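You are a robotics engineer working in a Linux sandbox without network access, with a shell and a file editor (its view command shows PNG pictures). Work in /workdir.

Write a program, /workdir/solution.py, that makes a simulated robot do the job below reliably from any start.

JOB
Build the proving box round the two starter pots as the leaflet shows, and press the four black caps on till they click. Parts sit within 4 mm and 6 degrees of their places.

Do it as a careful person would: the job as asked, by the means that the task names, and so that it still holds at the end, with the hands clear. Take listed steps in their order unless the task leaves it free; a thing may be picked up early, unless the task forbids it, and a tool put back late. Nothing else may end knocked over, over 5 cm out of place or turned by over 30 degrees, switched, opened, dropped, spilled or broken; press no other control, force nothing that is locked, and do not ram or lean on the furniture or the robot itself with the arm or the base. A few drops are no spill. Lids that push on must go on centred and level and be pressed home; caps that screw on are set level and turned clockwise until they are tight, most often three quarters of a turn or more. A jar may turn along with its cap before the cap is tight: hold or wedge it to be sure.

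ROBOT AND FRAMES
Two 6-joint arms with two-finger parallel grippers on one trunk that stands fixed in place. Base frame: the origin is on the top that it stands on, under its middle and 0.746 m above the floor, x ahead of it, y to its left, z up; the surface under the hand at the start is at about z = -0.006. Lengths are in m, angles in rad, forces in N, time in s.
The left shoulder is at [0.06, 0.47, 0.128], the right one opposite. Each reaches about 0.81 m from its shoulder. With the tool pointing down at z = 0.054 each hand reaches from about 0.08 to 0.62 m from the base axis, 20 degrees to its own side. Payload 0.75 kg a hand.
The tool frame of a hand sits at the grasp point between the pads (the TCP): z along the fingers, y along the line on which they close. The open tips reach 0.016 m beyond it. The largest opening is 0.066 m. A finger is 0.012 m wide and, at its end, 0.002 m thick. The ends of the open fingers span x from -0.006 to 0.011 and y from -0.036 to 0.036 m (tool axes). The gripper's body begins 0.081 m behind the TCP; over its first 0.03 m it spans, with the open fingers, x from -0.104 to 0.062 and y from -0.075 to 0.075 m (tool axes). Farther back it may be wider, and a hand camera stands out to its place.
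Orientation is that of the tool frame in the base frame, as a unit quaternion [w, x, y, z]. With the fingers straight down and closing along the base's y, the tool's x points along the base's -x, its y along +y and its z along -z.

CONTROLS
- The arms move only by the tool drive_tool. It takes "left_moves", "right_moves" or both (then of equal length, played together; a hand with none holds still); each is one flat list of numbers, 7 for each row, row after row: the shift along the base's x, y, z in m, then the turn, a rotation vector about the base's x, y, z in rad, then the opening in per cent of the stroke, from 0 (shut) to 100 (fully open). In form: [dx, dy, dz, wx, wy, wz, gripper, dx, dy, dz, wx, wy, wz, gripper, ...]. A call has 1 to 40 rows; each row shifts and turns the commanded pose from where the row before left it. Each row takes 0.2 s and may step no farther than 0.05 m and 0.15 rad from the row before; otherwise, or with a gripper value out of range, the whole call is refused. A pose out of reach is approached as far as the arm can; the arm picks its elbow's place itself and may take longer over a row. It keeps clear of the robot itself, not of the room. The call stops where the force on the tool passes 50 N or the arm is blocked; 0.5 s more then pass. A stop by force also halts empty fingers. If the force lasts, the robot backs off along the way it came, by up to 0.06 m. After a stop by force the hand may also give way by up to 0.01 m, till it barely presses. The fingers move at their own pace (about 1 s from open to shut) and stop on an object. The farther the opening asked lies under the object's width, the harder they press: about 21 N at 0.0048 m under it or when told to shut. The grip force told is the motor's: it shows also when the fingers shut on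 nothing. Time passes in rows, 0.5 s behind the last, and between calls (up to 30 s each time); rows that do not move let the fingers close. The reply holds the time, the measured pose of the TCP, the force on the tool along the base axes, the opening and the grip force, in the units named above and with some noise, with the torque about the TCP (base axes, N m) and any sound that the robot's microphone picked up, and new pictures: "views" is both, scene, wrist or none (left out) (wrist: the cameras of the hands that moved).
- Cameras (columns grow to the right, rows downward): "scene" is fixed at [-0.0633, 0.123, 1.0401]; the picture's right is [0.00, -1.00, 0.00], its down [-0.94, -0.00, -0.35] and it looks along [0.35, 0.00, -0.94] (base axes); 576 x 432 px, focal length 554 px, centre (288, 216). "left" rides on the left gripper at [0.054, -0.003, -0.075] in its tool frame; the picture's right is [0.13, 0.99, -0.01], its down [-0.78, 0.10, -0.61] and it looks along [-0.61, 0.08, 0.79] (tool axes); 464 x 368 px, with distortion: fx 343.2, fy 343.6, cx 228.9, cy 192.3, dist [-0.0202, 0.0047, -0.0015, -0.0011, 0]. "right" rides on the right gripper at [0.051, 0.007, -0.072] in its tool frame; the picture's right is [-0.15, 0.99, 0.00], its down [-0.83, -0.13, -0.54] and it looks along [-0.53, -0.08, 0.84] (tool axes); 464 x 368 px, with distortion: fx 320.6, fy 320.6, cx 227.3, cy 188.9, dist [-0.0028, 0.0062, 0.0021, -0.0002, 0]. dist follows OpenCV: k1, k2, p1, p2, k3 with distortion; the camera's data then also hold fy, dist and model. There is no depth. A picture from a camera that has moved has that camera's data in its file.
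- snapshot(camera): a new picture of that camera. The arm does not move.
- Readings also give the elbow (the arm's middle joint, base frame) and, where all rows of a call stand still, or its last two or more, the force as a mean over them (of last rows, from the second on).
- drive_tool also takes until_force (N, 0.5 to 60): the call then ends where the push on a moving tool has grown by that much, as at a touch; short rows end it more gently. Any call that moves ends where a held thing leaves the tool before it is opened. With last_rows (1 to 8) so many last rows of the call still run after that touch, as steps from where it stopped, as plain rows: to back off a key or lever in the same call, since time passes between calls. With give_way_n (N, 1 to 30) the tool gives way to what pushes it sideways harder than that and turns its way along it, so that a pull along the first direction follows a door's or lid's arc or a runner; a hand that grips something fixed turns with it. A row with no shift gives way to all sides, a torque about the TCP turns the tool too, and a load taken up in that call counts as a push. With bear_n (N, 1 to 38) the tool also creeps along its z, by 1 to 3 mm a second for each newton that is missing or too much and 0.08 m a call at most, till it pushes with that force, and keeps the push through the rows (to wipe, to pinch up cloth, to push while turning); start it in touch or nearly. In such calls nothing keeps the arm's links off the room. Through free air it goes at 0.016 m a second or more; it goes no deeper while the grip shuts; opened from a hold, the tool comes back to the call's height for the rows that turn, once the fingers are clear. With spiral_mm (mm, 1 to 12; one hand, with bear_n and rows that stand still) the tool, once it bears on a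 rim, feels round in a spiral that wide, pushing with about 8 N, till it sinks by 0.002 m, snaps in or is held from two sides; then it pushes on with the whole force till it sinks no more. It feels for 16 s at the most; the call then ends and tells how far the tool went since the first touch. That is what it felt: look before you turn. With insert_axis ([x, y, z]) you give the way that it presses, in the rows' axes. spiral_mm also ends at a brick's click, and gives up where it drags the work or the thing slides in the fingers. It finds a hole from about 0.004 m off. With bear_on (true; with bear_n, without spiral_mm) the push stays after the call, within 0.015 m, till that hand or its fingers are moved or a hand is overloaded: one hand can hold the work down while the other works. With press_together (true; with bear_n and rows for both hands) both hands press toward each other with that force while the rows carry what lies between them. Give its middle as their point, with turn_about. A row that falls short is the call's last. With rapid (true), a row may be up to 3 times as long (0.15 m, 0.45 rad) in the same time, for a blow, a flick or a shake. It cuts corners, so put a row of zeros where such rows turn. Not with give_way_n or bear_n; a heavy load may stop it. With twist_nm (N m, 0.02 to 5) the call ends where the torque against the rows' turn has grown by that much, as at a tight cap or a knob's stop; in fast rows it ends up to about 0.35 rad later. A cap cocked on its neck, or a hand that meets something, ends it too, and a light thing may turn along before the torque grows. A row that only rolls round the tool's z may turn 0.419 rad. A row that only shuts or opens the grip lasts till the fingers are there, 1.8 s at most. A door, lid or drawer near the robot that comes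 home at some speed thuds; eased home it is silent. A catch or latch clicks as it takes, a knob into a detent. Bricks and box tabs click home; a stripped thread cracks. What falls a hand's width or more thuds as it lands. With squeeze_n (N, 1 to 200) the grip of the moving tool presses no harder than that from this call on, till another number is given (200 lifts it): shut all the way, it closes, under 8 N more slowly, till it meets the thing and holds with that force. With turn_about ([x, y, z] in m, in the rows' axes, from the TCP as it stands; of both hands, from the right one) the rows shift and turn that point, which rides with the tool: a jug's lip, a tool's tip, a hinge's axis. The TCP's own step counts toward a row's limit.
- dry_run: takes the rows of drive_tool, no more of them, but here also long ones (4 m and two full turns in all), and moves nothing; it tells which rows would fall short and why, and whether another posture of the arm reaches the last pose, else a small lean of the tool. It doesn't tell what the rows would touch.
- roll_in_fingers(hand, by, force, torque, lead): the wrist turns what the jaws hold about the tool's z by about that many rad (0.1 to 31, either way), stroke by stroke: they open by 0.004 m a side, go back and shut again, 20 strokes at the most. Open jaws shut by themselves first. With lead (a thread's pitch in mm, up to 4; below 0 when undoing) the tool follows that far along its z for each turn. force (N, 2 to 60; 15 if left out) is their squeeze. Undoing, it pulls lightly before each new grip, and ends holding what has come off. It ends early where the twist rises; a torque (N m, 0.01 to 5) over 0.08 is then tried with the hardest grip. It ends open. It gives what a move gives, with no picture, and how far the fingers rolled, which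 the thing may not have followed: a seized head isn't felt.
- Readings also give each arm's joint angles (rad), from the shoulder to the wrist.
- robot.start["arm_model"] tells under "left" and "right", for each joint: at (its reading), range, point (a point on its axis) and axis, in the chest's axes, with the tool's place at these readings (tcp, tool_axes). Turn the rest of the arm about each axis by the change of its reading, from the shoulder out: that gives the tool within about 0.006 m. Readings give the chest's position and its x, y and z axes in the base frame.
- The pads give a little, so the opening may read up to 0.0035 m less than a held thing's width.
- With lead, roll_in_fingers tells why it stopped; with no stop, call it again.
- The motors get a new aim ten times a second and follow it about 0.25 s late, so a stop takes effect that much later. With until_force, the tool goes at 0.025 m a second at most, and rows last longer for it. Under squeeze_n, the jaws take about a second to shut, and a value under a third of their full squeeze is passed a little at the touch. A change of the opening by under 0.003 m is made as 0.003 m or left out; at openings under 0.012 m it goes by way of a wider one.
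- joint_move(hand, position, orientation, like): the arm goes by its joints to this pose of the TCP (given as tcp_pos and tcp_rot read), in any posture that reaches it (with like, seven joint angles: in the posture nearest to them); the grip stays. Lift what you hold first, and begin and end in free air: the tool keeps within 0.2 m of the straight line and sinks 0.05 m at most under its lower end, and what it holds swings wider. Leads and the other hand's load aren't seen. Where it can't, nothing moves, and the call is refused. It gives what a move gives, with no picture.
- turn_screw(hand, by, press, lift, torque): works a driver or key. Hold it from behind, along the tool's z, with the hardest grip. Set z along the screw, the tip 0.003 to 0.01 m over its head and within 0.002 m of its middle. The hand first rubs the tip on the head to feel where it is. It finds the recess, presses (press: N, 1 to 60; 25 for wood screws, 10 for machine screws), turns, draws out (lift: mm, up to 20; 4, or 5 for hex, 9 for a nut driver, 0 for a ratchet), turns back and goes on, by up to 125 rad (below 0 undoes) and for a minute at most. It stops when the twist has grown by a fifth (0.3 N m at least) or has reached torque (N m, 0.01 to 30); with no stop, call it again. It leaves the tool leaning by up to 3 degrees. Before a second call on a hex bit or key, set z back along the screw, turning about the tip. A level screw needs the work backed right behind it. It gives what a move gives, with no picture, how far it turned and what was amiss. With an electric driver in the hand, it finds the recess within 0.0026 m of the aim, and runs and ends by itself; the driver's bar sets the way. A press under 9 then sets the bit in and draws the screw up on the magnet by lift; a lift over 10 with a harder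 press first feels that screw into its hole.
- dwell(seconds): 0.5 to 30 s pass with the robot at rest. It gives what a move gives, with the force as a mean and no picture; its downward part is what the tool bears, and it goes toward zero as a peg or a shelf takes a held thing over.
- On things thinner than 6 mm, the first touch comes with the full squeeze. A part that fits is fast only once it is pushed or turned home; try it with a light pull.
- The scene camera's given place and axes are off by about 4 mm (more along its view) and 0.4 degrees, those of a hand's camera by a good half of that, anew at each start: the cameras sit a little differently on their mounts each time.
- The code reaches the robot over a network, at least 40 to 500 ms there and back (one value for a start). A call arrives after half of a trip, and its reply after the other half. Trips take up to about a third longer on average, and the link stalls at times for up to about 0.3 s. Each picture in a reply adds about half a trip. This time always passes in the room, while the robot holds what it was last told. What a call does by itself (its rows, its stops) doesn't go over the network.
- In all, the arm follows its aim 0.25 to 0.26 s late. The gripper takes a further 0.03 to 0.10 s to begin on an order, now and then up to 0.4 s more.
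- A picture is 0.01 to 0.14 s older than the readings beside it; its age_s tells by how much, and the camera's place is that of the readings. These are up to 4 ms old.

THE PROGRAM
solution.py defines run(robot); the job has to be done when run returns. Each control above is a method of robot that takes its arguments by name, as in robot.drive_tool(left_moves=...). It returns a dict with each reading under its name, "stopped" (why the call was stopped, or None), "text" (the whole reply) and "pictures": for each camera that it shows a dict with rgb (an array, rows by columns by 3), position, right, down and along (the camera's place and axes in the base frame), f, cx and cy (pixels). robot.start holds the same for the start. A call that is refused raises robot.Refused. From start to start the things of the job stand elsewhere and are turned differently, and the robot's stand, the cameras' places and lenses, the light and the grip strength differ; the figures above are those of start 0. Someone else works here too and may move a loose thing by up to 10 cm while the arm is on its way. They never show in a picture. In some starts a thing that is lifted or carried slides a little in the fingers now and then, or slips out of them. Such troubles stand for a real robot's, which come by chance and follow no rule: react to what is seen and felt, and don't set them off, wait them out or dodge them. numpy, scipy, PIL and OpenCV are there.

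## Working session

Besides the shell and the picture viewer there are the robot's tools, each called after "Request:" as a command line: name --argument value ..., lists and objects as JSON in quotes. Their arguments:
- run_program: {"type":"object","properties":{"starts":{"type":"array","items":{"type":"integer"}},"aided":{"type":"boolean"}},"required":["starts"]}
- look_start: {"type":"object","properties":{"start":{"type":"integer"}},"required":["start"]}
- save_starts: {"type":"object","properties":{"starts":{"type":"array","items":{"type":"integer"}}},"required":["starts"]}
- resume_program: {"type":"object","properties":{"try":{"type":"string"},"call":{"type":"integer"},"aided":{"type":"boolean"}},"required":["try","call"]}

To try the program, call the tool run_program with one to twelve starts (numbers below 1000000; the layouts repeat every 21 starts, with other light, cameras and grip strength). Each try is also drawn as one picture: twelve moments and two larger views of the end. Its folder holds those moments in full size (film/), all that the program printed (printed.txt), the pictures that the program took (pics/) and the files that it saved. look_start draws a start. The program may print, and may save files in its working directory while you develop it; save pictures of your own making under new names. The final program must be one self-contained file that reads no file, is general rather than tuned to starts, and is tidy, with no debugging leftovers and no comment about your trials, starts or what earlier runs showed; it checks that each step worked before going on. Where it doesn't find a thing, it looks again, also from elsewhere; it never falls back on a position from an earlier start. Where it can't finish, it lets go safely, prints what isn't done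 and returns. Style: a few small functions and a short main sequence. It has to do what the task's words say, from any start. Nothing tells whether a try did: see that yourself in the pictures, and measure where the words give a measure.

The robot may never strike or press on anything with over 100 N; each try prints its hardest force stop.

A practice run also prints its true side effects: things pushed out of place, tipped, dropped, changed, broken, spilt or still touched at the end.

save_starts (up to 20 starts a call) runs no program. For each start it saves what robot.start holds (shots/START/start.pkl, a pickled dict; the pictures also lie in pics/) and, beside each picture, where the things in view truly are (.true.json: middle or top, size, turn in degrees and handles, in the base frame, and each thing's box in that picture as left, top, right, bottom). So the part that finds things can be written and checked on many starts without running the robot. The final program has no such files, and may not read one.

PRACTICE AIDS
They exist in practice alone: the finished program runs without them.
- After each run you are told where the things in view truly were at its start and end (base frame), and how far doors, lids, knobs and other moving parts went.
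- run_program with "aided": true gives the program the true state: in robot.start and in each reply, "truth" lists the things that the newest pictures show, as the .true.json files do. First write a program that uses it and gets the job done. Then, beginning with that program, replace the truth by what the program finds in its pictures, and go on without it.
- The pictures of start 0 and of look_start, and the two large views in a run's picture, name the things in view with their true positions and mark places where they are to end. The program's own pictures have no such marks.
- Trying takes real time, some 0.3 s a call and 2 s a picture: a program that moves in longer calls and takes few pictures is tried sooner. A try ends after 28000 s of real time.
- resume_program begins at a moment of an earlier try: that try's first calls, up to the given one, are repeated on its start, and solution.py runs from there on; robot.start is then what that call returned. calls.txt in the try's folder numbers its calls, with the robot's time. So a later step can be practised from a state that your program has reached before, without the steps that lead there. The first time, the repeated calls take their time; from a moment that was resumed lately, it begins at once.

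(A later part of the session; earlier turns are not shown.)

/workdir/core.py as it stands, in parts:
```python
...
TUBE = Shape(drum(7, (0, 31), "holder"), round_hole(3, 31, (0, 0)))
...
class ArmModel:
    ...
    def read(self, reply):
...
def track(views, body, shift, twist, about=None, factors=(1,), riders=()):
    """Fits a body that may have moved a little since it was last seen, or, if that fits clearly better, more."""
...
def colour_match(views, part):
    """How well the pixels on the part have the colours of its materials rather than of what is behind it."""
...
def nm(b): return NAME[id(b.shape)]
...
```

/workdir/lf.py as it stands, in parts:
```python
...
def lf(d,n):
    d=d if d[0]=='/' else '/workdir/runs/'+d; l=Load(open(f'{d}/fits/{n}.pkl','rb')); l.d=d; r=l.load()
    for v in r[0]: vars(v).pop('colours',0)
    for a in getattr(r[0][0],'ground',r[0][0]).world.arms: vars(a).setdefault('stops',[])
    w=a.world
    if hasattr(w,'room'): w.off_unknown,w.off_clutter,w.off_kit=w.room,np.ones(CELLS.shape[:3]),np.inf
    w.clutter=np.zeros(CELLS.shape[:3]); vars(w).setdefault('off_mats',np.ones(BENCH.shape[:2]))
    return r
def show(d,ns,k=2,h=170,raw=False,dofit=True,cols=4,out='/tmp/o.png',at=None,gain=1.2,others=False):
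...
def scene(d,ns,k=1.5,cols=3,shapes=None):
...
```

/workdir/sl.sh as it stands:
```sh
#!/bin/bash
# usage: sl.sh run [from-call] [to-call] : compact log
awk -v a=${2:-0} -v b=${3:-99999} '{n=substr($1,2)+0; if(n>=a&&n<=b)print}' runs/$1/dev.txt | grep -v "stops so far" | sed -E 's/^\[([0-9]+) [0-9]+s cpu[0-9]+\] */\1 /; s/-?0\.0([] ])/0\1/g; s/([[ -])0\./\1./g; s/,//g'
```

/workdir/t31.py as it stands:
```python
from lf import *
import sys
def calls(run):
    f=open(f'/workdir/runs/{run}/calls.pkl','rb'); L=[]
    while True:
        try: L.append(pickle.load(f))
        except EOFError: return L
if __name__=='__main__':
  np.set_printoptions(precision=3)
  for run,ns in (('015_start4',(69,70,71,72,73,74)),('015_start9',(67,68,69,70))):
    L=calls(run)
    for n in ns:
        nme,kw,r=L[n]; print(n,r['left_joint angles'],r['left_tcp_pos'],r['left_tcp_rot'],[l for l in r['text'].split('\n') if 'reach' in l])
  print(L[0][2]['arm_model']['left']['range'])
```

Request:
run_program --starts '[89,110,125,131,167]'

```text
start 89: the program ran to its end; ended at 2260 s after 794 calls; force stops 0; side effects: none; picture: runs/033_start89/film.png
truly, at the start (base frame, m): proving box base middle [0.349, 0.179, 0.01], turned -92.0 degrees; water dish middle [0.252, 0.551, 0.011], turned 90.0 degrees; pot shelf middle [0.351, 0.524, 0.028], turned -92.0 degrees; rye starter pot middle [0.253, 0.383, 0.034], turned -92.0 degrees; wheat starter pot middle [0.346, 0.38, 0.034], turned -92.0 degrees; corner post middle [0.295, -0.071, 0.069], turned -2.0 degrees; corner post middle [0.293, -0.138, 0.069], turned -92.0 degrees; corner post middle [0.313, -0.188, 0.069], turned -172.0 degrees; window pane middle [0.423, -0.061, 0.051], turned -92.0 degrees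; end panel middle [0.36, -0.024, 0.051], turned -92.0 degrees; window pane middle [0.483, -0.063, 0.051], turned -92.0 degrees; end panel middle [0.356, -0.148, 0.051], turned -92.0 degrees; proving box lid middle [0.462, 0.46, 0.02], turned -97.0 degrees; dial thermometer middle [0.416, -0.225, 0.019], turned 167.0 degrees; post cap middle [0.128, -0.159, 0.001], turned 168.0 degrees; post cap middle [0.181, -0.155, 0.001], turned -148.0 degrees
truly, at the end (base frame, m): proving box base middle [0.349, 0.179, 0.01], turned -92.0 degrees; pot shelf middle [0.35, 0.178, 0.047], turned -92.0 degrees; corner post middle [0.401, 0.262, 0.073], turned 177.0 degrees; corner post middle [0.302, 0.265, 0.073], turned -91.0 degrees; corner post middle [0.296, 0.096, 0.073], turned -2.0 degrees; window pane middle [0.3, 0.18, 0.071], turned 88.0 degrees; end panel middle [0.352, 0.263, 0.071], turned -2.0 degrees; proving box lid middle [0.349, 0.179, 0.137], turned -92.0 degrees; dial thermometer middle [0.378, 0.178, 0.114], turned -172.0 degrees; post cap middle [0.401, 0.262, 0.137], turned -34.0 degrees; post cap middle [0.302, 0.265, 0.137], turned -94.0 degrees; post cap middle [0.395, 0.093, 0.137], turned 12.0 degrees; lid board middle [0.374, 0.463, -0.002], turned -92.0 degrees; furniture polish can middle [0.145, 0.222, 0.101], turned -162.0 degrees
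A step has to be repeated: something is in the fingers' way.
The box is built and its four caps are pressed on.

start 110: the program ran to its end; ended at 2301 s after 888 calls; force stops 0; side effects: none; picture: runs/033_start110/film.png
truly, at the start (base frame, m): proving box base middle [0.349, 0.179, 0.01], turned -92.0 degrees; water dish middle [0.252, 0.551, 0.011], turned 90.0 degrees; pot shelf middle [0.351, 0.524, 0.028], turned -92.0 degrees; rye starter pot middle [0.253, 0.383, 0.034], turned -92.0 degrees; wheat starter pot middle [0.346, 0.38, 0.034], turned -92.0 degrees; corner post middle [0.298, -0.003, 0.069], turned -92.0 degrees; corner post middle [0.295, -0.071, 0.069], turned -2.0 degrees; corner post middle [0.293, -0.138, 0.069], turned -92.0 degrees; corner post middle [0.313, -0.188, 0.069], turned -172.0 degrees; window pane middle [0.423, -0.061, 0.051], turned -92.0 degrees; end panel middle [0.36, -0.024, 0.051], turned -92.0 degrees; window pane middle [0.483, -0.063, 0.051], turned -92.0 degrees; end panel middle [0.356, -0.148, 0.051], turned -92.0 degrees; proving box lid middle [0.462, 0.46, 0.02], turned -97.0 degrees; dial thermometer middle [0.416, -0.224, 0.019], turned 167.0 degrees; post cap middle [0.231, -0.001, 0.011], turned -92.0 degrees
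truly, at the end (base frame, m): proving box base middle [0.349, 0.179, 0.01], turned -92.0 degrees; corner post middle [0.401, 0.262, 0.073], turned 178.0 degrees; corner post middle [0.302, 0.265, 0.073], turned -92.0 degrees; corner post middle [0.296, 0.096, 0.073], turned -2.0 degrees; window pane middle [0.3, 0.181, 0.071], turned 88.0 degrees; end panel middle [0.352, 0.263, 0.071], turned -2.0 degrees; proving box lid middle [0.348, 0.178, 0.137], turned -92.0 degrees; dial thermometer middle [0.378, 0.177, 0.114], turned 152.0 degrees; post cap middle [0.302, 0.265, 0.137], turned -62.0 degrees; post cap middle [0.401, 0.262, 0.137], turned -171.0 degrees; post cap middle [0.395, 0.093, 0.137], turned 0.0 degrees; post cap middle [0.296, 0.096, 0.137], turned -72.0 degrees; lid board middle [0.374, 0.463, -0.002], turned -92.0 degrees; furniture polish can middle [0.145, 0.223, 0.101], turned -162.0 degrees
A step has to be repeated: it is not where it was.
A step has to be repeated: something is in the fingers' way.
A step has to be repeated: something is in the fingers' way.
A step has to be repeated: something is in the fingers' way.
The box is built and its four caps are pressed on.

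start 125: the program ran to its end; ended at 1883 s after 797 calls; force stops 0; side effects: none; picture: runs/033_start125/film.png
truly, at the start (base frame, m): proving box base middle [0.372, 0.116, 0.011], turned -97.0 degrees; water dish middle [0.309, 0.481, 0.012], turned 55.0 degrees; pot shelf middle [0.404, 0.461, 0.029], turned -97.0 degrees; rye starter pot middle [0.288, 0.328, 0.035], turned -97.0 degrees; wheat starter pot middle [0.512, 0.215, 0.029], turned 155.0 degrees; corner post middle [0.305, -0.059, 0.071], turned -97.0 degrees; corner post middle [0.296, -0.127, 0.071], turned -7.0 degrees; corner post middle [0.288, -0.195, 0.071], turned -97.0 degrees; corner post middle [0.28, -0.262, 0.071], turned 77.0 degrees; window pane middle [0.426, -0.129, 0.052], turned -97.0 degrees; end panel middle [0.366, -0.086, 0.052], turned -97.0 degrees; window pane middle [0.486, -0.136, 0.052], turned -97.0 degrees; end panel middle [0.35, -0.21, 0.052], turned -97.0 degrees; proving box lid middle [0.514, 0.386, 0.021], turned 83.0 degrees; dial thermometer middle [0.379, -0.269, 0.032], turned -87.0 degrees; post cap middle [0.238, -0.051, 0.012], turned -97.0 degrees
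truly, at the end (base frame, m): proving box base middle [0.372, 0.116, 0.011], turned -97.0 degrees; water dish middle [0.308, 0.426, 0.012], turned 55.0 degrees; corner post middle [0.433, 0.195, 0.075], turned 173.0 degrees; corner post middle [0.333, 0.207, 0.075], turned -97.0 degrees; corner post middle [0.312, 0.038, 0.075], turned -8.0 degrees; window pane middle [0.323, 0.123, 0.073], turned -97.0 degrees; end panel middle [0.383, 0.201, 0.073], turned -7.0 degrees; proving box lid middle [0.373, 0.116, 0.139], turned -97.0 degrees; dial thermometer middle [0.402, 0.112, 0.116], turned 98.0 degrees; post cap middle [0.333, 0.207, 0.139], turned -37.0 degrees; post cap middle [0.433, 0.195, 0.139], turned -36.0 degrees; post cap middle [0.312, 0.038, 0.139], turned 118.0 degrees; post cap middle [0.412, 0.026, 0.139], turned 141.0 degrees; lid board middle [0.422, 0.397, -0.001], turned -97.0 degrees; pane board middle [0.352, -0.168, 0.016], turned -97.0 degrees
The box is built and its four caps are pressed on.

start 131: the program ran to its end; ended at 1967 s after 775 calls; force stops 0; side effects: none; picture: runs/033_start131/film.png
truly, at the start (base frame, m): proving box base middle [0.349, 0.179, 0.01], turned -92.0 degrees; water dish middle [0.252, 0.551, 0.011], turned 89.0 degrees; pot shelf middle [0.351, 0.524, 0.028], turned -92.0 degrees; rye starter pot middle [0.253, 0.383, 0.034], turned -92.0 degrees; wheat starter pot middle [0.346, 0.38, 0.034], turned -92.0 degrees; corner post middle [0.298, -0.003, 0.069], turned -92.0 degrees; corner post middle [0.295, -0.071, 0.069], turned -2.0 degrees; corner post middle [0.293, -0.138, 0.069], turned -92.0 degrees; corner post middle [0.313, -0.188, 0.069], turned -172.0 degrees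; window pane middle [0.423, -0.061, 0.051], turned -92.0 degrees; end panel middle [0.36, -0.024, 0.051], turned -92.0 degrees; window pane middle [0.483, -0.063, 0.051], turned -92.0 degrees; end panel middle [0.356, -0.148, 0.051], turned -92.0 degrees; proving box lid middle [0.462, 0.46, 0.02], turned -97.0 degrees; dial thermometer middle [0.421, -0.225, 0.019], turned 167.0 degrees; post cap middle [0.231, -0.001, 0.011], turned -92.0 degrees
truly, at the end (base frame, m): proving box base middle [0.349, 0.179, 0.01], turned -92.0 degrees; corner post middle [0.302, 0.265, 0.073], turned -93.0 degrees; corner post middle [0.296, 0.096, 0.073], turned -2.0 degrees; window pane middle [0.299, 0.181, 0.071], turned -92.0 degrees; proving box lid middle [0.349, 0.178, 0.137], turned -92.0 degrees; dial thermometer middle [0.38, 0.177, 0.114], turned 151.0 degrees; post cap middle [0.302, 0.265, 0.137], turned -62.0 degrees; post cap middle [0.402, 0.262, 0.137], turned -69.0 degrees; post cap middle [0.395, 0.093, 0.137], turned 24.0 degrees; post cap middle [0.296, 0.096, 0.137], turned -75.0 degrees; lid board middle [0.374, 0.463, -0.002], turned -92.0 degrees; furniture polish can middle [0.145, 0.222, 0.101], turned -162.0 degrees
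A step has to be repeated: it is not where it was.
A step has to be repeated: something is in the fingers' way.
The box is built and its four caps are pressed on.

start 167: the program ran to its end; ended at 1914 s after 804 calls; force stops 0; side effects: none; picture: runs/033_start167/film.png
truly, at the start (base frame, m): proving box base middle [0.372, 0.116, 0.011], turned -97.0 degrees; water dish middle [0.309, 0.481, 0.012], turned 55.0 degrees; pot shelf middle [0.404, 0.461, 0.029], turned -97.0 degrees; rye starter pot middle [0.288, 0.328, 0.035], turned -97.0 degrees; wheat starter pot middle [0.513, 0.221, 0.03], turned 155.0 degrees; corner post middle [0.305, -0.059, 0.071], turned -97.0 degrees; corner post middle [0.296, -0.127, 0.071], turned -7.0 degrees; corner post middle [0.288, -0.195, 0.071], turned -97.0 degrees; corner post middle [0.28, -0.262, 0.071], turned 77.0 degrees; window pane middle [0.426, -0.129, 0.052], turned -97.0 degrees; end panel middle [0.366, -0.086, 0.052], turned -97.0 degrees; window pane middle [0.486, -0.136, 0.052], turned -97.0 degrees; end panel middle [0.35, -0.21, 0.052], turned -97.0 degrees; proving box lid middle [0.514, 0.386, 0.021], turned 83.0 degrees; dial thermometer middle [0.414, -0.328, 0.01], turned 164.0 degrees; post cap middle [0.238, -0.051, 0.012], turned -97.0 degrees
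truly, at the end (base frame, m): proving box base middle [0.372, 0.116, 0.011], turned -97.0 degrees; pot shelf middle [0.373, 0.116, 0.049], turned -97.0 degrees; corner post middle [0.432, 0.195, 0.075], turned 173.0 degrees; corner post middle [0.333, 0.207, 0.075], turned -97.0 degrees; corner post middle [0.411, 0.026, 0.075], turned 83.0 degrees; window pane middle [0.422, 0.111, 0.073], turned -97.0 degrees; end panel middle [0.383, 0.201, 0.073], turned -7.0 degrees; window pane middle [0.322, 0.123, 0.073], turned -97.0 degrees; end panel middle [0.361, 0.032, 0.073], turned 173.0 degrees; proving box lid middle [0.372, 0.116, 0.139], turned -97.0 degrees; dial thermometer middle [0.401, 0.112, 0.116], turned 106.0 degrees; post cap middle [0.333, 0.207, 0.139], turned -63.0 degrees; post cap middle [0.432, 0.195, 0.139], turned -30.0 degrees; post cap middle [0.312, 0.038, 0.139], turned -60.0 degrees; post cap middle [0.411, 0.026, 0.139], turned -151.0 degrees; lid board middle [0.422, 0.397, -0.001], turned -97.0 degrees
A step has to be repeated: it is not where it was.
A step has to be repeated: it slipped out of the fingers.
The box is built and its four caps are pressed on.
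```

```bash
cd /workdir; ./sl.sh 033_start125 0 90 | cut -c1-200 | head -40; for d in runs/0{14,15,17,18,20,28,32,33}_start*; do [ -f $d/dev.txt ] && echo "$(basename $d) $(grep -c 'PLAN water dish' $d/dev.txt) $(grep 'FOUND DISH' $d/dev.txt | sed 's/.*DISH//' | tr '\n' ' ')"; done
```

```text
1 SLOW left .67 136 park
69 FOUND LEAFLET  [69 20 19 19] [629.9 85.3 129.2]t3
69 FOUND LID  [70 30 25 21] [513.1 387.7 7.9]t0
69 FOUND SHELF  [79 28 14 12] [401.8 462.1 26.0]t1
69 FOUND RYE  [61 30 15 14] [286.7 329.4 60.3]t1
69 FOUND WHEAT  [63 15 14 14] [509.8 211.6 54.7]t12
69 FOUND DISH  [60 31 22 19] [307.3 484.2 2.4]t7
69 FOUND PANEL  [63 59 38 34 24] [349.0 -207.6 54.0]t2 [364.4 -83.8 54.7]t2
69 FOUND POST  [56 55 54 52 10 10 9] [295.8 -124.4 70]t0 [287.6 -192.0 69.6]t0 [279.3 -259.8 69.9]t0 [304.3 -56.6 70]t0
69 FOUND PANE  [61 57 36 33 25] [426.2 -125.7 52.1]t2 [485.6 -133.5 54.3]t2
69 FOUND CAP  [81 78 77 66 31 24] [237.7 -48.3 14.3]t1 [237.0 -204.1 14.3]t1 [229.2 -116.0 14.5]t0 [161.5 -244.0 3.6]t2
69 FOUND THERMOMETER  [69 22 20 13] [379.0 -266.8 12.1]t179
69 FOUND TUBE  [57] [439.1 -272.6 20.5]t2
69 BASE [371.3 118.8 -4.7] -96.98 1.002
69 PLAN water dish left .73 lean 0 [306.9 484.6 1.3]
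72 fit#1 DISH l ok 62/107/2+ 65/106/2 [-.2 -.3 .8] [-.3 0 -.1]
72 colour .74
73 settle [-1.0 1.1 -.7] -> [-1.0 1.1 -.7] 0
74 settle [0 .2 -.8] -> [0 .2 -.8] 0
75 picked gap 0 of 1.6
77 fit#2 DISH l BAD 15/77/1 17/95/1 18/76/2 [0 0 0] [0 0 0]
79 watch True [156 -192 210] doubt 2.32
81 fit#3 BASE* lr ok 86/228/3+ [.1 0 -.5] [0 0 0]
81 fit#4 DISH lr ok 29/162/2 30/171/2 41/151/4+ [.2 -.3 -18.6] [3.9 -.3 2.1]
81 over water dish early 0
84 fit#5 BASE* lr ok 87/269/2+ [.1 0 -.1] [0 0 0]
84 fit#6 DISH lr BAD 31/187/5 35/188/5 40/123/4 [0 0 0] [0 0 0]
85 watch True [233 88 262] doubt .39
86 fit#7 BASE* r ok 90/209/2+ [-.1 -.1 -.1] [0 0 0]
86 fit#8 DISH r ok 39/94/6+ 43/94/2 55/70/5+ [1.7 .4 -15.0] [-5.0 1.8 1.7]
87 watch True [201 -181 219] doubt 1.37
88 fit#9 BASE* r ok 87/202/1+ [0 0 -.1] [0 0 0]
88 fit#10 DISH r BAD 35/79/3 30/71/2 30/60/3 [0 0 0] [0 0 0]
88 lined doubt 1.37
014_start0 1   [60, 32, 29, 24] [294.2 510.7 11.7]t2 
014_start1 1   [64, 35, 30, 28] [253.7 523.5 9.9]t4 
014_start13 1   [69, 38, 31, 16] [135.3 178.6 11.4]t2 
014_start2 2   [64, 48, 39, 26] [135.9 241.3 12.7]t12   [68, 44, 23, 22] [60.7 289.0 3.2]t2 
014_start3 1   [66, 42, 32, 31] [280.9 533.1 18.2]t2 
014_start7 8   [61, 34, 26, 25] [106.8 207.3 9.0]t12 
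015_start0 1   [59, 44, 32, 25] [293.6 510.8 11.8]t2 
015_start10 1   [63, 37, 36, 29] [316.1 455.1 13.8]t0 
015_start13 1   [67, 33, 31, 29] [135.0 177.9 11.1]t2 
015_start4 8   [66, 48, 36, 29] [219.9 522.2 9.0]t3 
015_start5 0   [75, 65, 42, 41] [666.2 359.0 10.3]t0   [59, 50, 49, 43] [664.5 355.4 11.2]t0   [53, 34, 27, 23] [695.9 338.6 5.5]t0   [63, 55, 53, 53] [707.8 329.7 -4.6]t2   [60, 59, 43, 40] [596.1 331.8 -2.6]t12   [46, 39, 37, 35] [709.4 334.3 -0.1]t2   [51, 49, 49, 30] [679.4 357.6 2.9]t1   [56, 51, 49, 45] [611.8 354.7 -0.2]t20 
015_start6 1   [63, 37, 31, 24] [192.6 331.5 18.7]t3 
015_start8 3   [65, 43, 35, 30] [77.0 227.5 2.6]t11   [66, 32, 24, 22] [18.0 182.4 -5.8]t2 
015_start9 8   [68, 33, 25, 24] [186.5 552.1 12.2]t1 
017_start11 1   [68, 27, 25, 21] [206.7 508.9 13.3]t5 
017_start12 1   [64, 35, 34, 14] [91.8 232.9 11.0]t3 
017_start14 1   [68, 36, 30, 13] [281.4 545.3 16.7]t1 
017_start15 2   [55, 30, 25, 16] [294.6 527.2 11.8]t9   [66, 47, 38, 37] [248.3 563.9 3.3]t2 
017_start19 1   [64, 39, 34, 27] [278.5 397.7 11.9]t6 
017_start4 1   [68, 47, 28, 28] [219.0 523.3 10.4]t3 
017_start5 1   [65, 43, 42, 34] [252.0 552.3 9.0]t4 
017_start6 1   [65, 35, 29, 24] [192.5 331.4 18.7]t3 
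017_start8 1   [65, 47, 45, 44] [76.8 227.5 2.8]t10 
017_start9 1   [66, 34, 28, 22] [186.6 552.9 11.0]t3 
018_start20 1   [59, 42, 38, 35] [306.5 481.7 11.7]t2 
018_start22 1   [61, 29, 21, 18] [253.9 523.1 11.6]t5 
018_start23 2   [56, 33, 30, 27] [134.9 241.0 8.6]t2 
018_start24 1   [67, 44, 36, 36] [281.5 533.0 18.5]t3 
018_start27 1   [68, 50, 43, 34] [191.6 331.2 17.5]t4 
018_start28 2   [63, 44, 23, 13] [105.9 207.9 9.3]t11   [66, 33, 33, 26] [56.1 228.8 -1.4]t1 
018_start37 1   [62, 39, 39, 38] [196.0 490.4 -1.2]t1 
018_start39 1   [65, 63, 42, 36] [147.0 317.5 -0.4]t8 
018_start40 3   [64, 41, 34, 23] [276.5 397.5 9.2]t2   [63, 36, 34, 13] [277.6 396.3 12.0]t3   [57, 44, 27, 25] [276.2 396.0 12.5]t2 
020_start29 2   [60, 25, 24, 23] [76.7 226.8 -3.5]t8 
020_start31 1   [54, 30, 24, 22] [317.2 456.2 4.2]t2 
020_start36 1   [52, 24, 22, 20] [295.1 525.5 6.7]t16 
020_start41 1   [55, 29, 25, 19] [307.9 483.4 2.9]t1 
020_start44 1   [57, 27, 24, 23] [138.6 239.9 5.0]t13 
020_start48 1   [57, 34, 28, 24] [191.5 330.9 10.8]t0 
020_start49 1   [56, 35, 25, 23] [106.2 207.6 1.4]t9 
020_start60 1   [59, 37, 29, 22] [149.0 317.7 -7.8]t6 
020_start61 3   [50, 24, 24, 23] [277.4 397.1 4.8]t2   [52, 25, 24, 23] [280.7 396.9 8.0]t0 
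020_start63 1   [60, 33, 19, 19] [292.5 510.8 4.1]t0 
028_start30 1   [53, 23, 21, 18] [187.1 554.2 0.8]t2 
028_start32 2   [51, 25, 22, 20] [206.4 508.7 6.4]t2 
028_start33 1   [58, 28, 25, 24] [91.5 233.2 2.3]t1 
028_start34 1   [58, 23, 21, 20] [134.4 179.3 1.1]t1 
028_start35 1   [55, 28, 20, 19] [282.4 545.6 8.4]t0 
028_start46 1   [58, 34, 26, 23] [219.1 522.0 5.1]t1 
028_start58 1   [53, 31, 30, 22] [196.0 490.9 -11.3]t1 
028_start64 1   [57, 34, 31, 24] [253.9 524.0 3.4]t4 
028_start66 1   [58, 30, 28, 20] [280.2 533.4 11.0]t4 
028_start68 1   [53, 41, 25, 24] [252.0 552.6 1.4]t2 
032_start104 1   [54, 28, 22, 20] [308.4 483.5 2.8]t2 
032_start146 1   [56, 33, 22, 22] [307.3 483.2 3.5]t1 
032_start62 1   [52, 36, 24, 22] [307.0 483.7 4.1]t1 
032_start83 1   [58, 31, 24, 22] [307.5 483.3 2.0]t2 
032_start89 1   [56, 29, 24, 19] [251.7 552.0 1.9]t2 
032_start92 1   [62, 28, 24, 21] [76.7 227.5 -3.8]t8 
032_start95 1   [53, 24, 23, 23] [205.7 508.9 5.5]t2 
033_start110 1   [55, 27, 24, 24] [251.2 552.2 2.7]t2 
033_start125 1   [60, 31, 22, 19] [307.3 484.2 2.4]t7 
033_start131 1   [54, 31, 23, 17] [251.4 551.3 4.5]t1 
033_start167 1   [53, 33, 27, 20] [307.6 484.2 2.6]t1 
033_start89 1   [56, 33, 27, 18] [251.7 551.4 3.1]t2 
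```

```bash
cd /workdir && for s in 89 110 131; do echo == $s; ./sl.sh 033_start$s | grep -vE "fit#.*(BASE)" | grep -B6 -A6 "fingers' way" | cut -c1-130; done
```

```text
== 89
729 FINAL cap 3 ok [-.1 .2 .5][.4 -.4 0] doubt .61
729 PLAN table right 1.33 lean 97 [412.2 -249.2 18.2]
733 fit#195 THERMOMETER r ok 65/46/1+ 65/46/1 [-.1 -.1 .4] [-.6 .3 -.3]
733 colour .75
734 settle [-.3 -.9 -2.2] -> [-.3 -.9 -2.2] 0
735 settle [8.2 2.8 21.9] -> [8.2 2.8 21.9] 0
736 TROUBLE something is in the fingers' way @ pick<move<fill<persist
736 PLAN table right 3.14 lean 142 [412.1 -249.2 18.6]
736 SLOW right .73 126 approach
741 fit#196 THERMOMETER r ok 13/39/1 71/36/3+ [5.0 3.8 1.4] [-2.1 -.2 -1.3]
741 colour .83
742 settle [-.8 -.8 -3.7] -> [-.8 -.8 -3.7] 0
744 settle [.8 -1.5 -.9] -> [.1 .7 1.2] 1
== 110
790 FINAL cap 3 ok [.1 0 .6][.4 -.5 0] doubt .64
790 PLAN table right 1.25 lean 83 [411.9 -247.6 18.3]
794 fit#223 THERMOMETER r ok 71/45/2+ [.1 -.4 1.3] [-1.0 0 .3]
794 colour .73
795 settle [-.1 1.5 -.2] -> [-.1 1.5 -.2] 0
796 settle [-3.4 4.9 17.3] -> [-3.4 4.9 17.3] 0
797 TROUBLE something is in the fingers' way @ pick<move<fill<persist
797 PLAN table right 3.90 lean 90 [412.0 -248.0 19.6]
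797 SLOW right .73 174 approach
803 fit#224 THERMOMETER r ok 77/48/1+ [.2 0 -.2] [.1 .2 0]
803 colour .75
804 settle [2.4 -.4 1.4] -> [2.4 -.4 1.4] 0
805 settle [10.7 -1.7 28.9] -> [10.7 -1.7 28.9] 0
806 TROUBLE something is in the fingers' way @ pick<move<fill<persist
806 PLAN table right 3.75 lean 97 [412.3 -248.1 19.3]
806 SLOW right .74 146 approach
811 fit#225 THERMOMETER r ok 73/46/1+ [-.1 .1 .1] [.2 .4 .1]
811 colour .76
813 settle [-3.4 .6 -5.6] -> [-.1 -.1 -2.7] 1
815 settle [1.1 5.3 15.7] -> [1.2 5.5 15.5] 1
816 TROUBLE something is in the fingers' way @ pick<move<fill<persist
816 PLAN table right 3.02 lean 142 [412.2 -248.0 19.5]
816 SLOW right .74 154 approach
821 fit#226 THERMOMETER r ok 22/34/2 74/33/2+ [4.4 1.4 .5] [-.5 .3 .1]
821 colour .73
823 settle [-.5 -1.9 -6.2] -> [-.6 -.2 -3.9] 1
827 settle [.9 -4.2 -1.3] -> [.2 -1.0 -.2] 3
== 131
699 FINAL cap 4 ok [-.5 .2 .4][.9 -.6 0] doubt .77
699 PLAN table right .98 lean 90 [416.7 -249.1 18.7]
703 fit#181 THERMOMETER r ok 73/44/2+ [.3 -.3 .4] [-.7 .4 .2]
703 colour .72
704 settle [.9 -.3 .7] -> [.9 -.3 .7] 0
705 settle [1.8 3.9 17.0] -> [1.8 3.9 17.0] 0
706 TROUBLE something is in the fingers' way @ pick<move<fill<persist
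706 PLAN table right 2.44 lean 135 [417.1 -249.4 19.1]
706 SLOW right .67 93 approach
710 fit#182 THERMOMETER r ok 10/45/1 75/40/2+ [5.3 .4 .9] [-1.4 -.6 .9]
710 colour .75
711 settle [.4 -1.7 -3.2] -> [.4 -1.7 -3.2] 0
715 settle [3.6 -4.6 -1.0] -> [.2 -1.3 -.7] 3
```

```bash
cd /workdir && ./sl.sh 033_start125 88 135 | cut -c1-160; echo; grep -h "picked gap .* of 1\.[5-7]" runs/0{17,18,20,28,32,33}_start*/dev.txt | sed 's/.*picked//' | tr '\n' ';'; echo; python3 - <<'E'
from t31 import *
L=calls('033_start125')
for n in range(72,80):
    r=L[n][2]; print(n,r['time'],r['left_tcp_pos'],r['left_finger_gap'],r['left_grasp_force'],r['left_ft_force'],r.get('heard'))
show('033_start125',[1,2,4,6,8],k=2,h=230,cols=4)
E
```

```text
88 fit#9 BASE* r ok 87/202/1+ [0 0 -.1] [0 0 0]
88 fit#10 DISH r BAD 35/79/3 30/71/2 30/60/3 [0 0 0] [0 0 0]
88 lined doubt 1.37
108 settle [2.8 0 -10.8] -> [.3 -.2 4.7] 20
108 hover [-.5 -.5 8.7][.4 -.5 -.1]
109 dipped [-1.6 -1.7 -2.8][-.4 .2 -.1] F[.7 -.5 2.6] g0.0
109 entered [-1.6 -1.7 -2.8][-.4 .2 -.1]
110 slid [-.5 1.9 -1.0][.3 .1 -.1] F[-3.8 4.7 -1.1] g0.0
115 fit#11 BASE* lr ok 91/337/1+ [0 .1 0] [0 0 0]
115 fit#12 DISH lr ok 54/176/2+ 52/209/3 [-1.3 .2 1.1] [.1 .2 -.2]
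115 FINAL water dish ok [0 -1.3 1.1][-.2 .1 -.2] doubt .34
115 PLAN pot shelf left .01 lean 0 [402.2 462.6 5.8]
118 fit#13 SHELF l ok 88/202/2+ [0 .2 .2] [-.2 .3 .2]
118 colour .71
119 settle [.3 -.3 .8] -> [.3 -.3 .8] 0
120 settle [.4 -.1 .3] -> [.4 -.1 .3] 0
121 picked gap 9.1 of 10.0
123 fit#14 SHELF l ok 73/172/1+ 73/172/1 73/172/0 [1.1 -.2 .4] [-.1 0 -.1]
125 watch True [106 -172 331] doubt .61
127 fit#15 BASE* lr ok 84/235/3+ [.1 .1 -.1] [0 0 0]
127 fit#16 SHELF lr ok 67/292/2+ 67/292/1 67/292/1 [.1 .1 -.1] [.1 .1 .2]
127 over pot shelf early 0
130 fit#17 BASE* lr ok 79/220/2+ [.1 0 0] [0 0 0]
130 fit#18 SHELF lr ok 69/291/1+ 69/291/1 69/291/1 [-.1 0 -.1] [.1 .1 0]
130 lined doubt .19
130 settle [.9 -1.2 5.7] -> [.9 -1.2 5.7] 0
130 hover [.4 .3 9.7][0 -.2 .2]
131 dipped [-.1 -.2 1.1][-.7 .2 .1] F[-1.9 1.0 6.4] g9.0
131 entered [-.1 -.2 1.1][-.7 .2 .1]
132 slid [.4 .9 .8][0 .2 0] F[7.5 -7.3 1.5] g9.0

 gap 1.9 of 1.5; gap 1.9 of 1.5; gap 2.3 of 1.7; gap 2.2 of 1.6; gap 1.9 of 1.5; gap 2.4 of 1.5; gap 2.3 of 1.5; gap 2.2 of 1.6; gap 2.2 of 1.5; gap 2.0 of 1.5; gap 2.3 of 1.7; gap 1.8 of 1.5; gap 1.8 of 1.5; gap 0.0 of 1.6;
72 286.4 [0.2949, 0.4891, 0.0772] 0.066 0.0 [3.7, 0.1, 1.3] None
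73 288.4 [0.2905, 0.4914, 0.0558] 0.0175 0.1 [1.2, -0.8, 2.7] None
74 290.4 [0.2888, 0.494, 0.0263] 0.0175 0.1 [1.4, -0.7, 2.6] None
75 291.4 [0.2881, 0.4942, 0.0255] 0.0 25.5 [2.9, -0.6, 1.5] None
76 293.5 [0.2876, 0.493, 0.0599] 0.0 26.1 [-0.9, -0.4, -4.3] None
77 294.3 [0.2876, 0.4929, 0.0599] 0.0 26.1 [0.2, -0.5, -4.3] None
78 301.1 [0.3443, 0.1217, 0.0678] 0.0 25.6 [1.0, -0.7, 3.2] None
79 310.3 [0.3443, 0.1217, 0.0678] 0.0 25.9 [0.8, -1.0, 2.5] None
```

View /tmp/o.png

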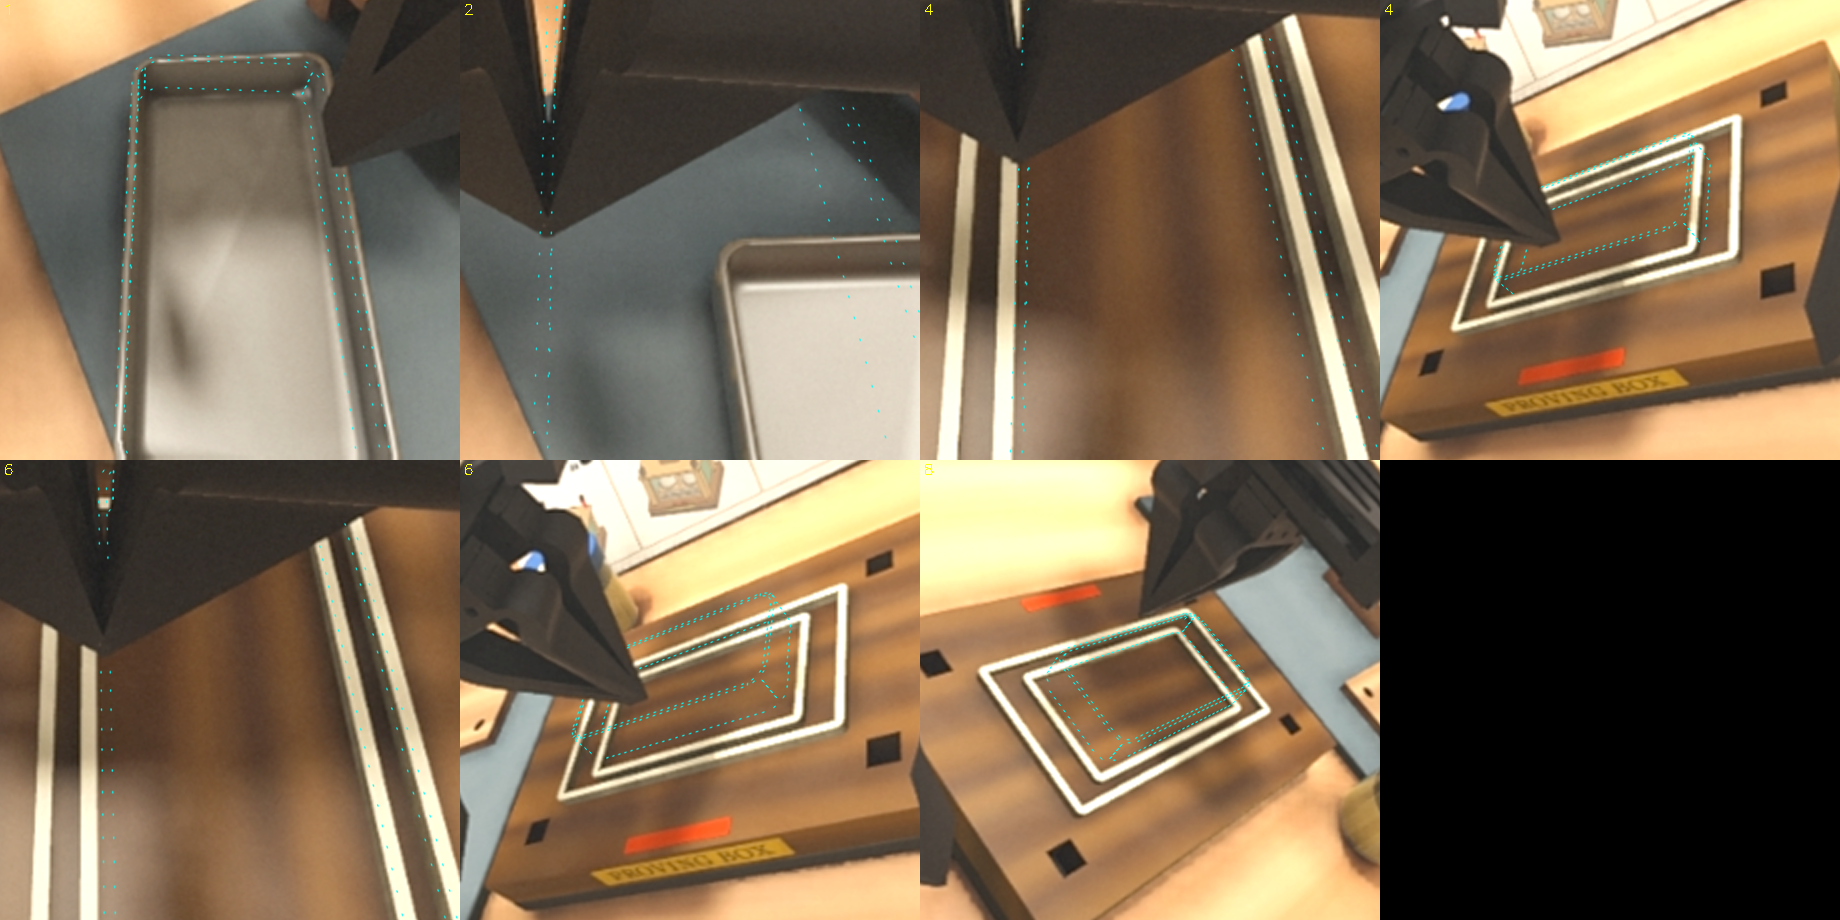

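```bash
cd /workdir; cat > t84.py <<'E'
from t41 import *
import collections
R=collections.defaultdict(list)
for f in sorted(glob.glob('runs/0[23][0238]_start*/dev.txt')):
    r=f[5:-8]
    if r[:3] not in('020','028','032','033'): continue
    L=open(f).read().split('\n')
    for i,l in enumerate(L):
        if 'FINAL' in l:
            cs=[];j=i-1
            while 'fit#' in L[j] or 'watch' in L[j] or 'SLOW' in L[j]:
                if 'fit#' in L[j] and 'BASE' not in L[j] and ' ok ' in L[j]:
                    n=int(L[j].split('#')[1].split()[0]); V,B,a,kw=lf(r,n); core.track(V,B,*a,**kw); cs.append(colour_match(V,B)); name=nm(B)
                j-=1
            if cs: R[name].append((round(max(cs),2),r[2]+r[9:],n))
            else: R['unseen'].append((0,r[2]+r[9:],l.split('FINAL')[1][:22]))
for k,v in R.items(): v.sort(); print(k,len(v),'median',v[len(v)//2][0],*[' '.join(map(str,x))+';' for x in v[:9]])
E
time python3 t84.py; grep -h "TUBE\|FOUND THERM" runs/033_start{89,110,131}/dev.txt runs/032_start89/dev.txt runs/028_start68/dev.txt; grep -c "NOTFOUND TUBE" runs/0{20,28,32,33}*/dev.txt | grep -v ":0"; python3 - <<'E'
from t31 import *
scene('',[('033_start89',195),('033_start110',223),('033_start110',224),('033_start110',225),('033_start131',181),('033_start131',182)],k=1.3,shapes=(TUBE,))
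E
```

```text
DISH 35 median 0.61 0.11 3125 12; 0.46 031 20; 0.46 041 8; 0.49 832 17; 0.51 061 17; 0.52 2104 12; 0.52 283 8; 0.52 3131 8; 0.52 846 8;
SHELF 32 median 0.48 0.21 044 16; 0.32 036 16; 0.33 830 16; 0.36 835 16; 0.37 292 24; 0.39 2104 20; 0.4 864 16; 0.4 868 16; 0.42 063 16;
RYE 32 median 0.35 0.19 3125 28; 0.21 868 24; 0.27 060 57; 0.27 866 24; 0.29 031 36; 0.29 3110 24; 0.29 3131 26; 0.31 063 24; 0.31 262 24;
WHEAT 33 median 0.43 0.25 835 32; 0.26 031 44; 0.28 858 32; 0.28 866 34; 0.29 063 32; 0.3 061 51; 0.31 060 69; 0.32 868 32; 0.34 036 34;
POST 128 median 0.5 0.29 292 60; 0.31 262 88; 0.33 292 80; 0.34 048 50; 0.35 292 50; 0.36 3125 80; 0.36 832 53; 0.36 866 44; 0.37 063 42;
PANEL 64 median 0.4 0.05 031 106; 0.06 3131 87; 0.06 846 104; 0.07 289 89; 0.08 2104 97; 0.08 868 91; 0.09 063 88; 0.09 262 97; 0.1 061 125;
PANE 68 median 0.7 0.16 846 141; 0.21 830 121; 0.22 832 112; 0.23 389 117; 0.25 3110 137; 0.28 292 109; 0.3 846 130; 0.36 049 106; 0.37 048 122;
LID 34 median 0.64 0.45 832 133; 0.46 830 144; 0.47 044 128; 0.47 3110 160; 0.54 2104 143; 0.55 049 133; 0.56 031 142; 0.56 292 132; 0.56 834 136;
CAP 250 median 0.59 0.38 292 176; 0.38 3131 134; 0.38 832 193; 0.39 031 174; 0.39 048 186; 0.4 846 211; 0.42 036 181; 0.42 044 164; 0.42 832 181;
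THERMOMETER 45 median 0.42 0.24 036 208; 0.3 048 206; 0.31 041 229; 0.31 292 205; 0.31 830 220; 0.32 868 203; 0.35 049 199; 0.37 262 223; 0.37 283 235;
[70 263s cpu64] FOUND THERMOMETER  [65, 22, 17, 11] [422.7 -201.7 19.4]t90
[70 263s cpu66] FOUND TUBE  [48, 30] [451.4 -201.3 18.7]t2
[68 235s cpu61] FOUND THERMOMETER  [69, 41, 26, 23] [423.3 -199.6 17.9]t90
[68 235s cpu64] FOUND TUBE  [45, 31] [450.8 -201.1 19.4]t3
[70 244s cpu63] FOUND THERMOMETER  [71, 20, 15, 14] [427.1 -201.4 20.2]t90
[70 244s cpu66] FOUND TUBE  [45, 28] [451.5 -200.3 19.8]t1
[71 272s cpu61] FOUND THERMOMETER  [66, 24, 20, 15] [422.8 -201.7 18.7]t90
[71 272s cpu63] FOUND TUBE  [46, 30] [451.4 -201.6 17.5]t3
[70 240s cpu38] FOUND THERMOMETER  [71, 30, 28, 14] [420.1 -200.4 18.8]t90
[70 240s cpu40] FOUND TUBE  [48, 30] [451.2 -202.0 18.9]t2
real	1m22.587s
user	1m15.482s
sys	0m2.014s
```

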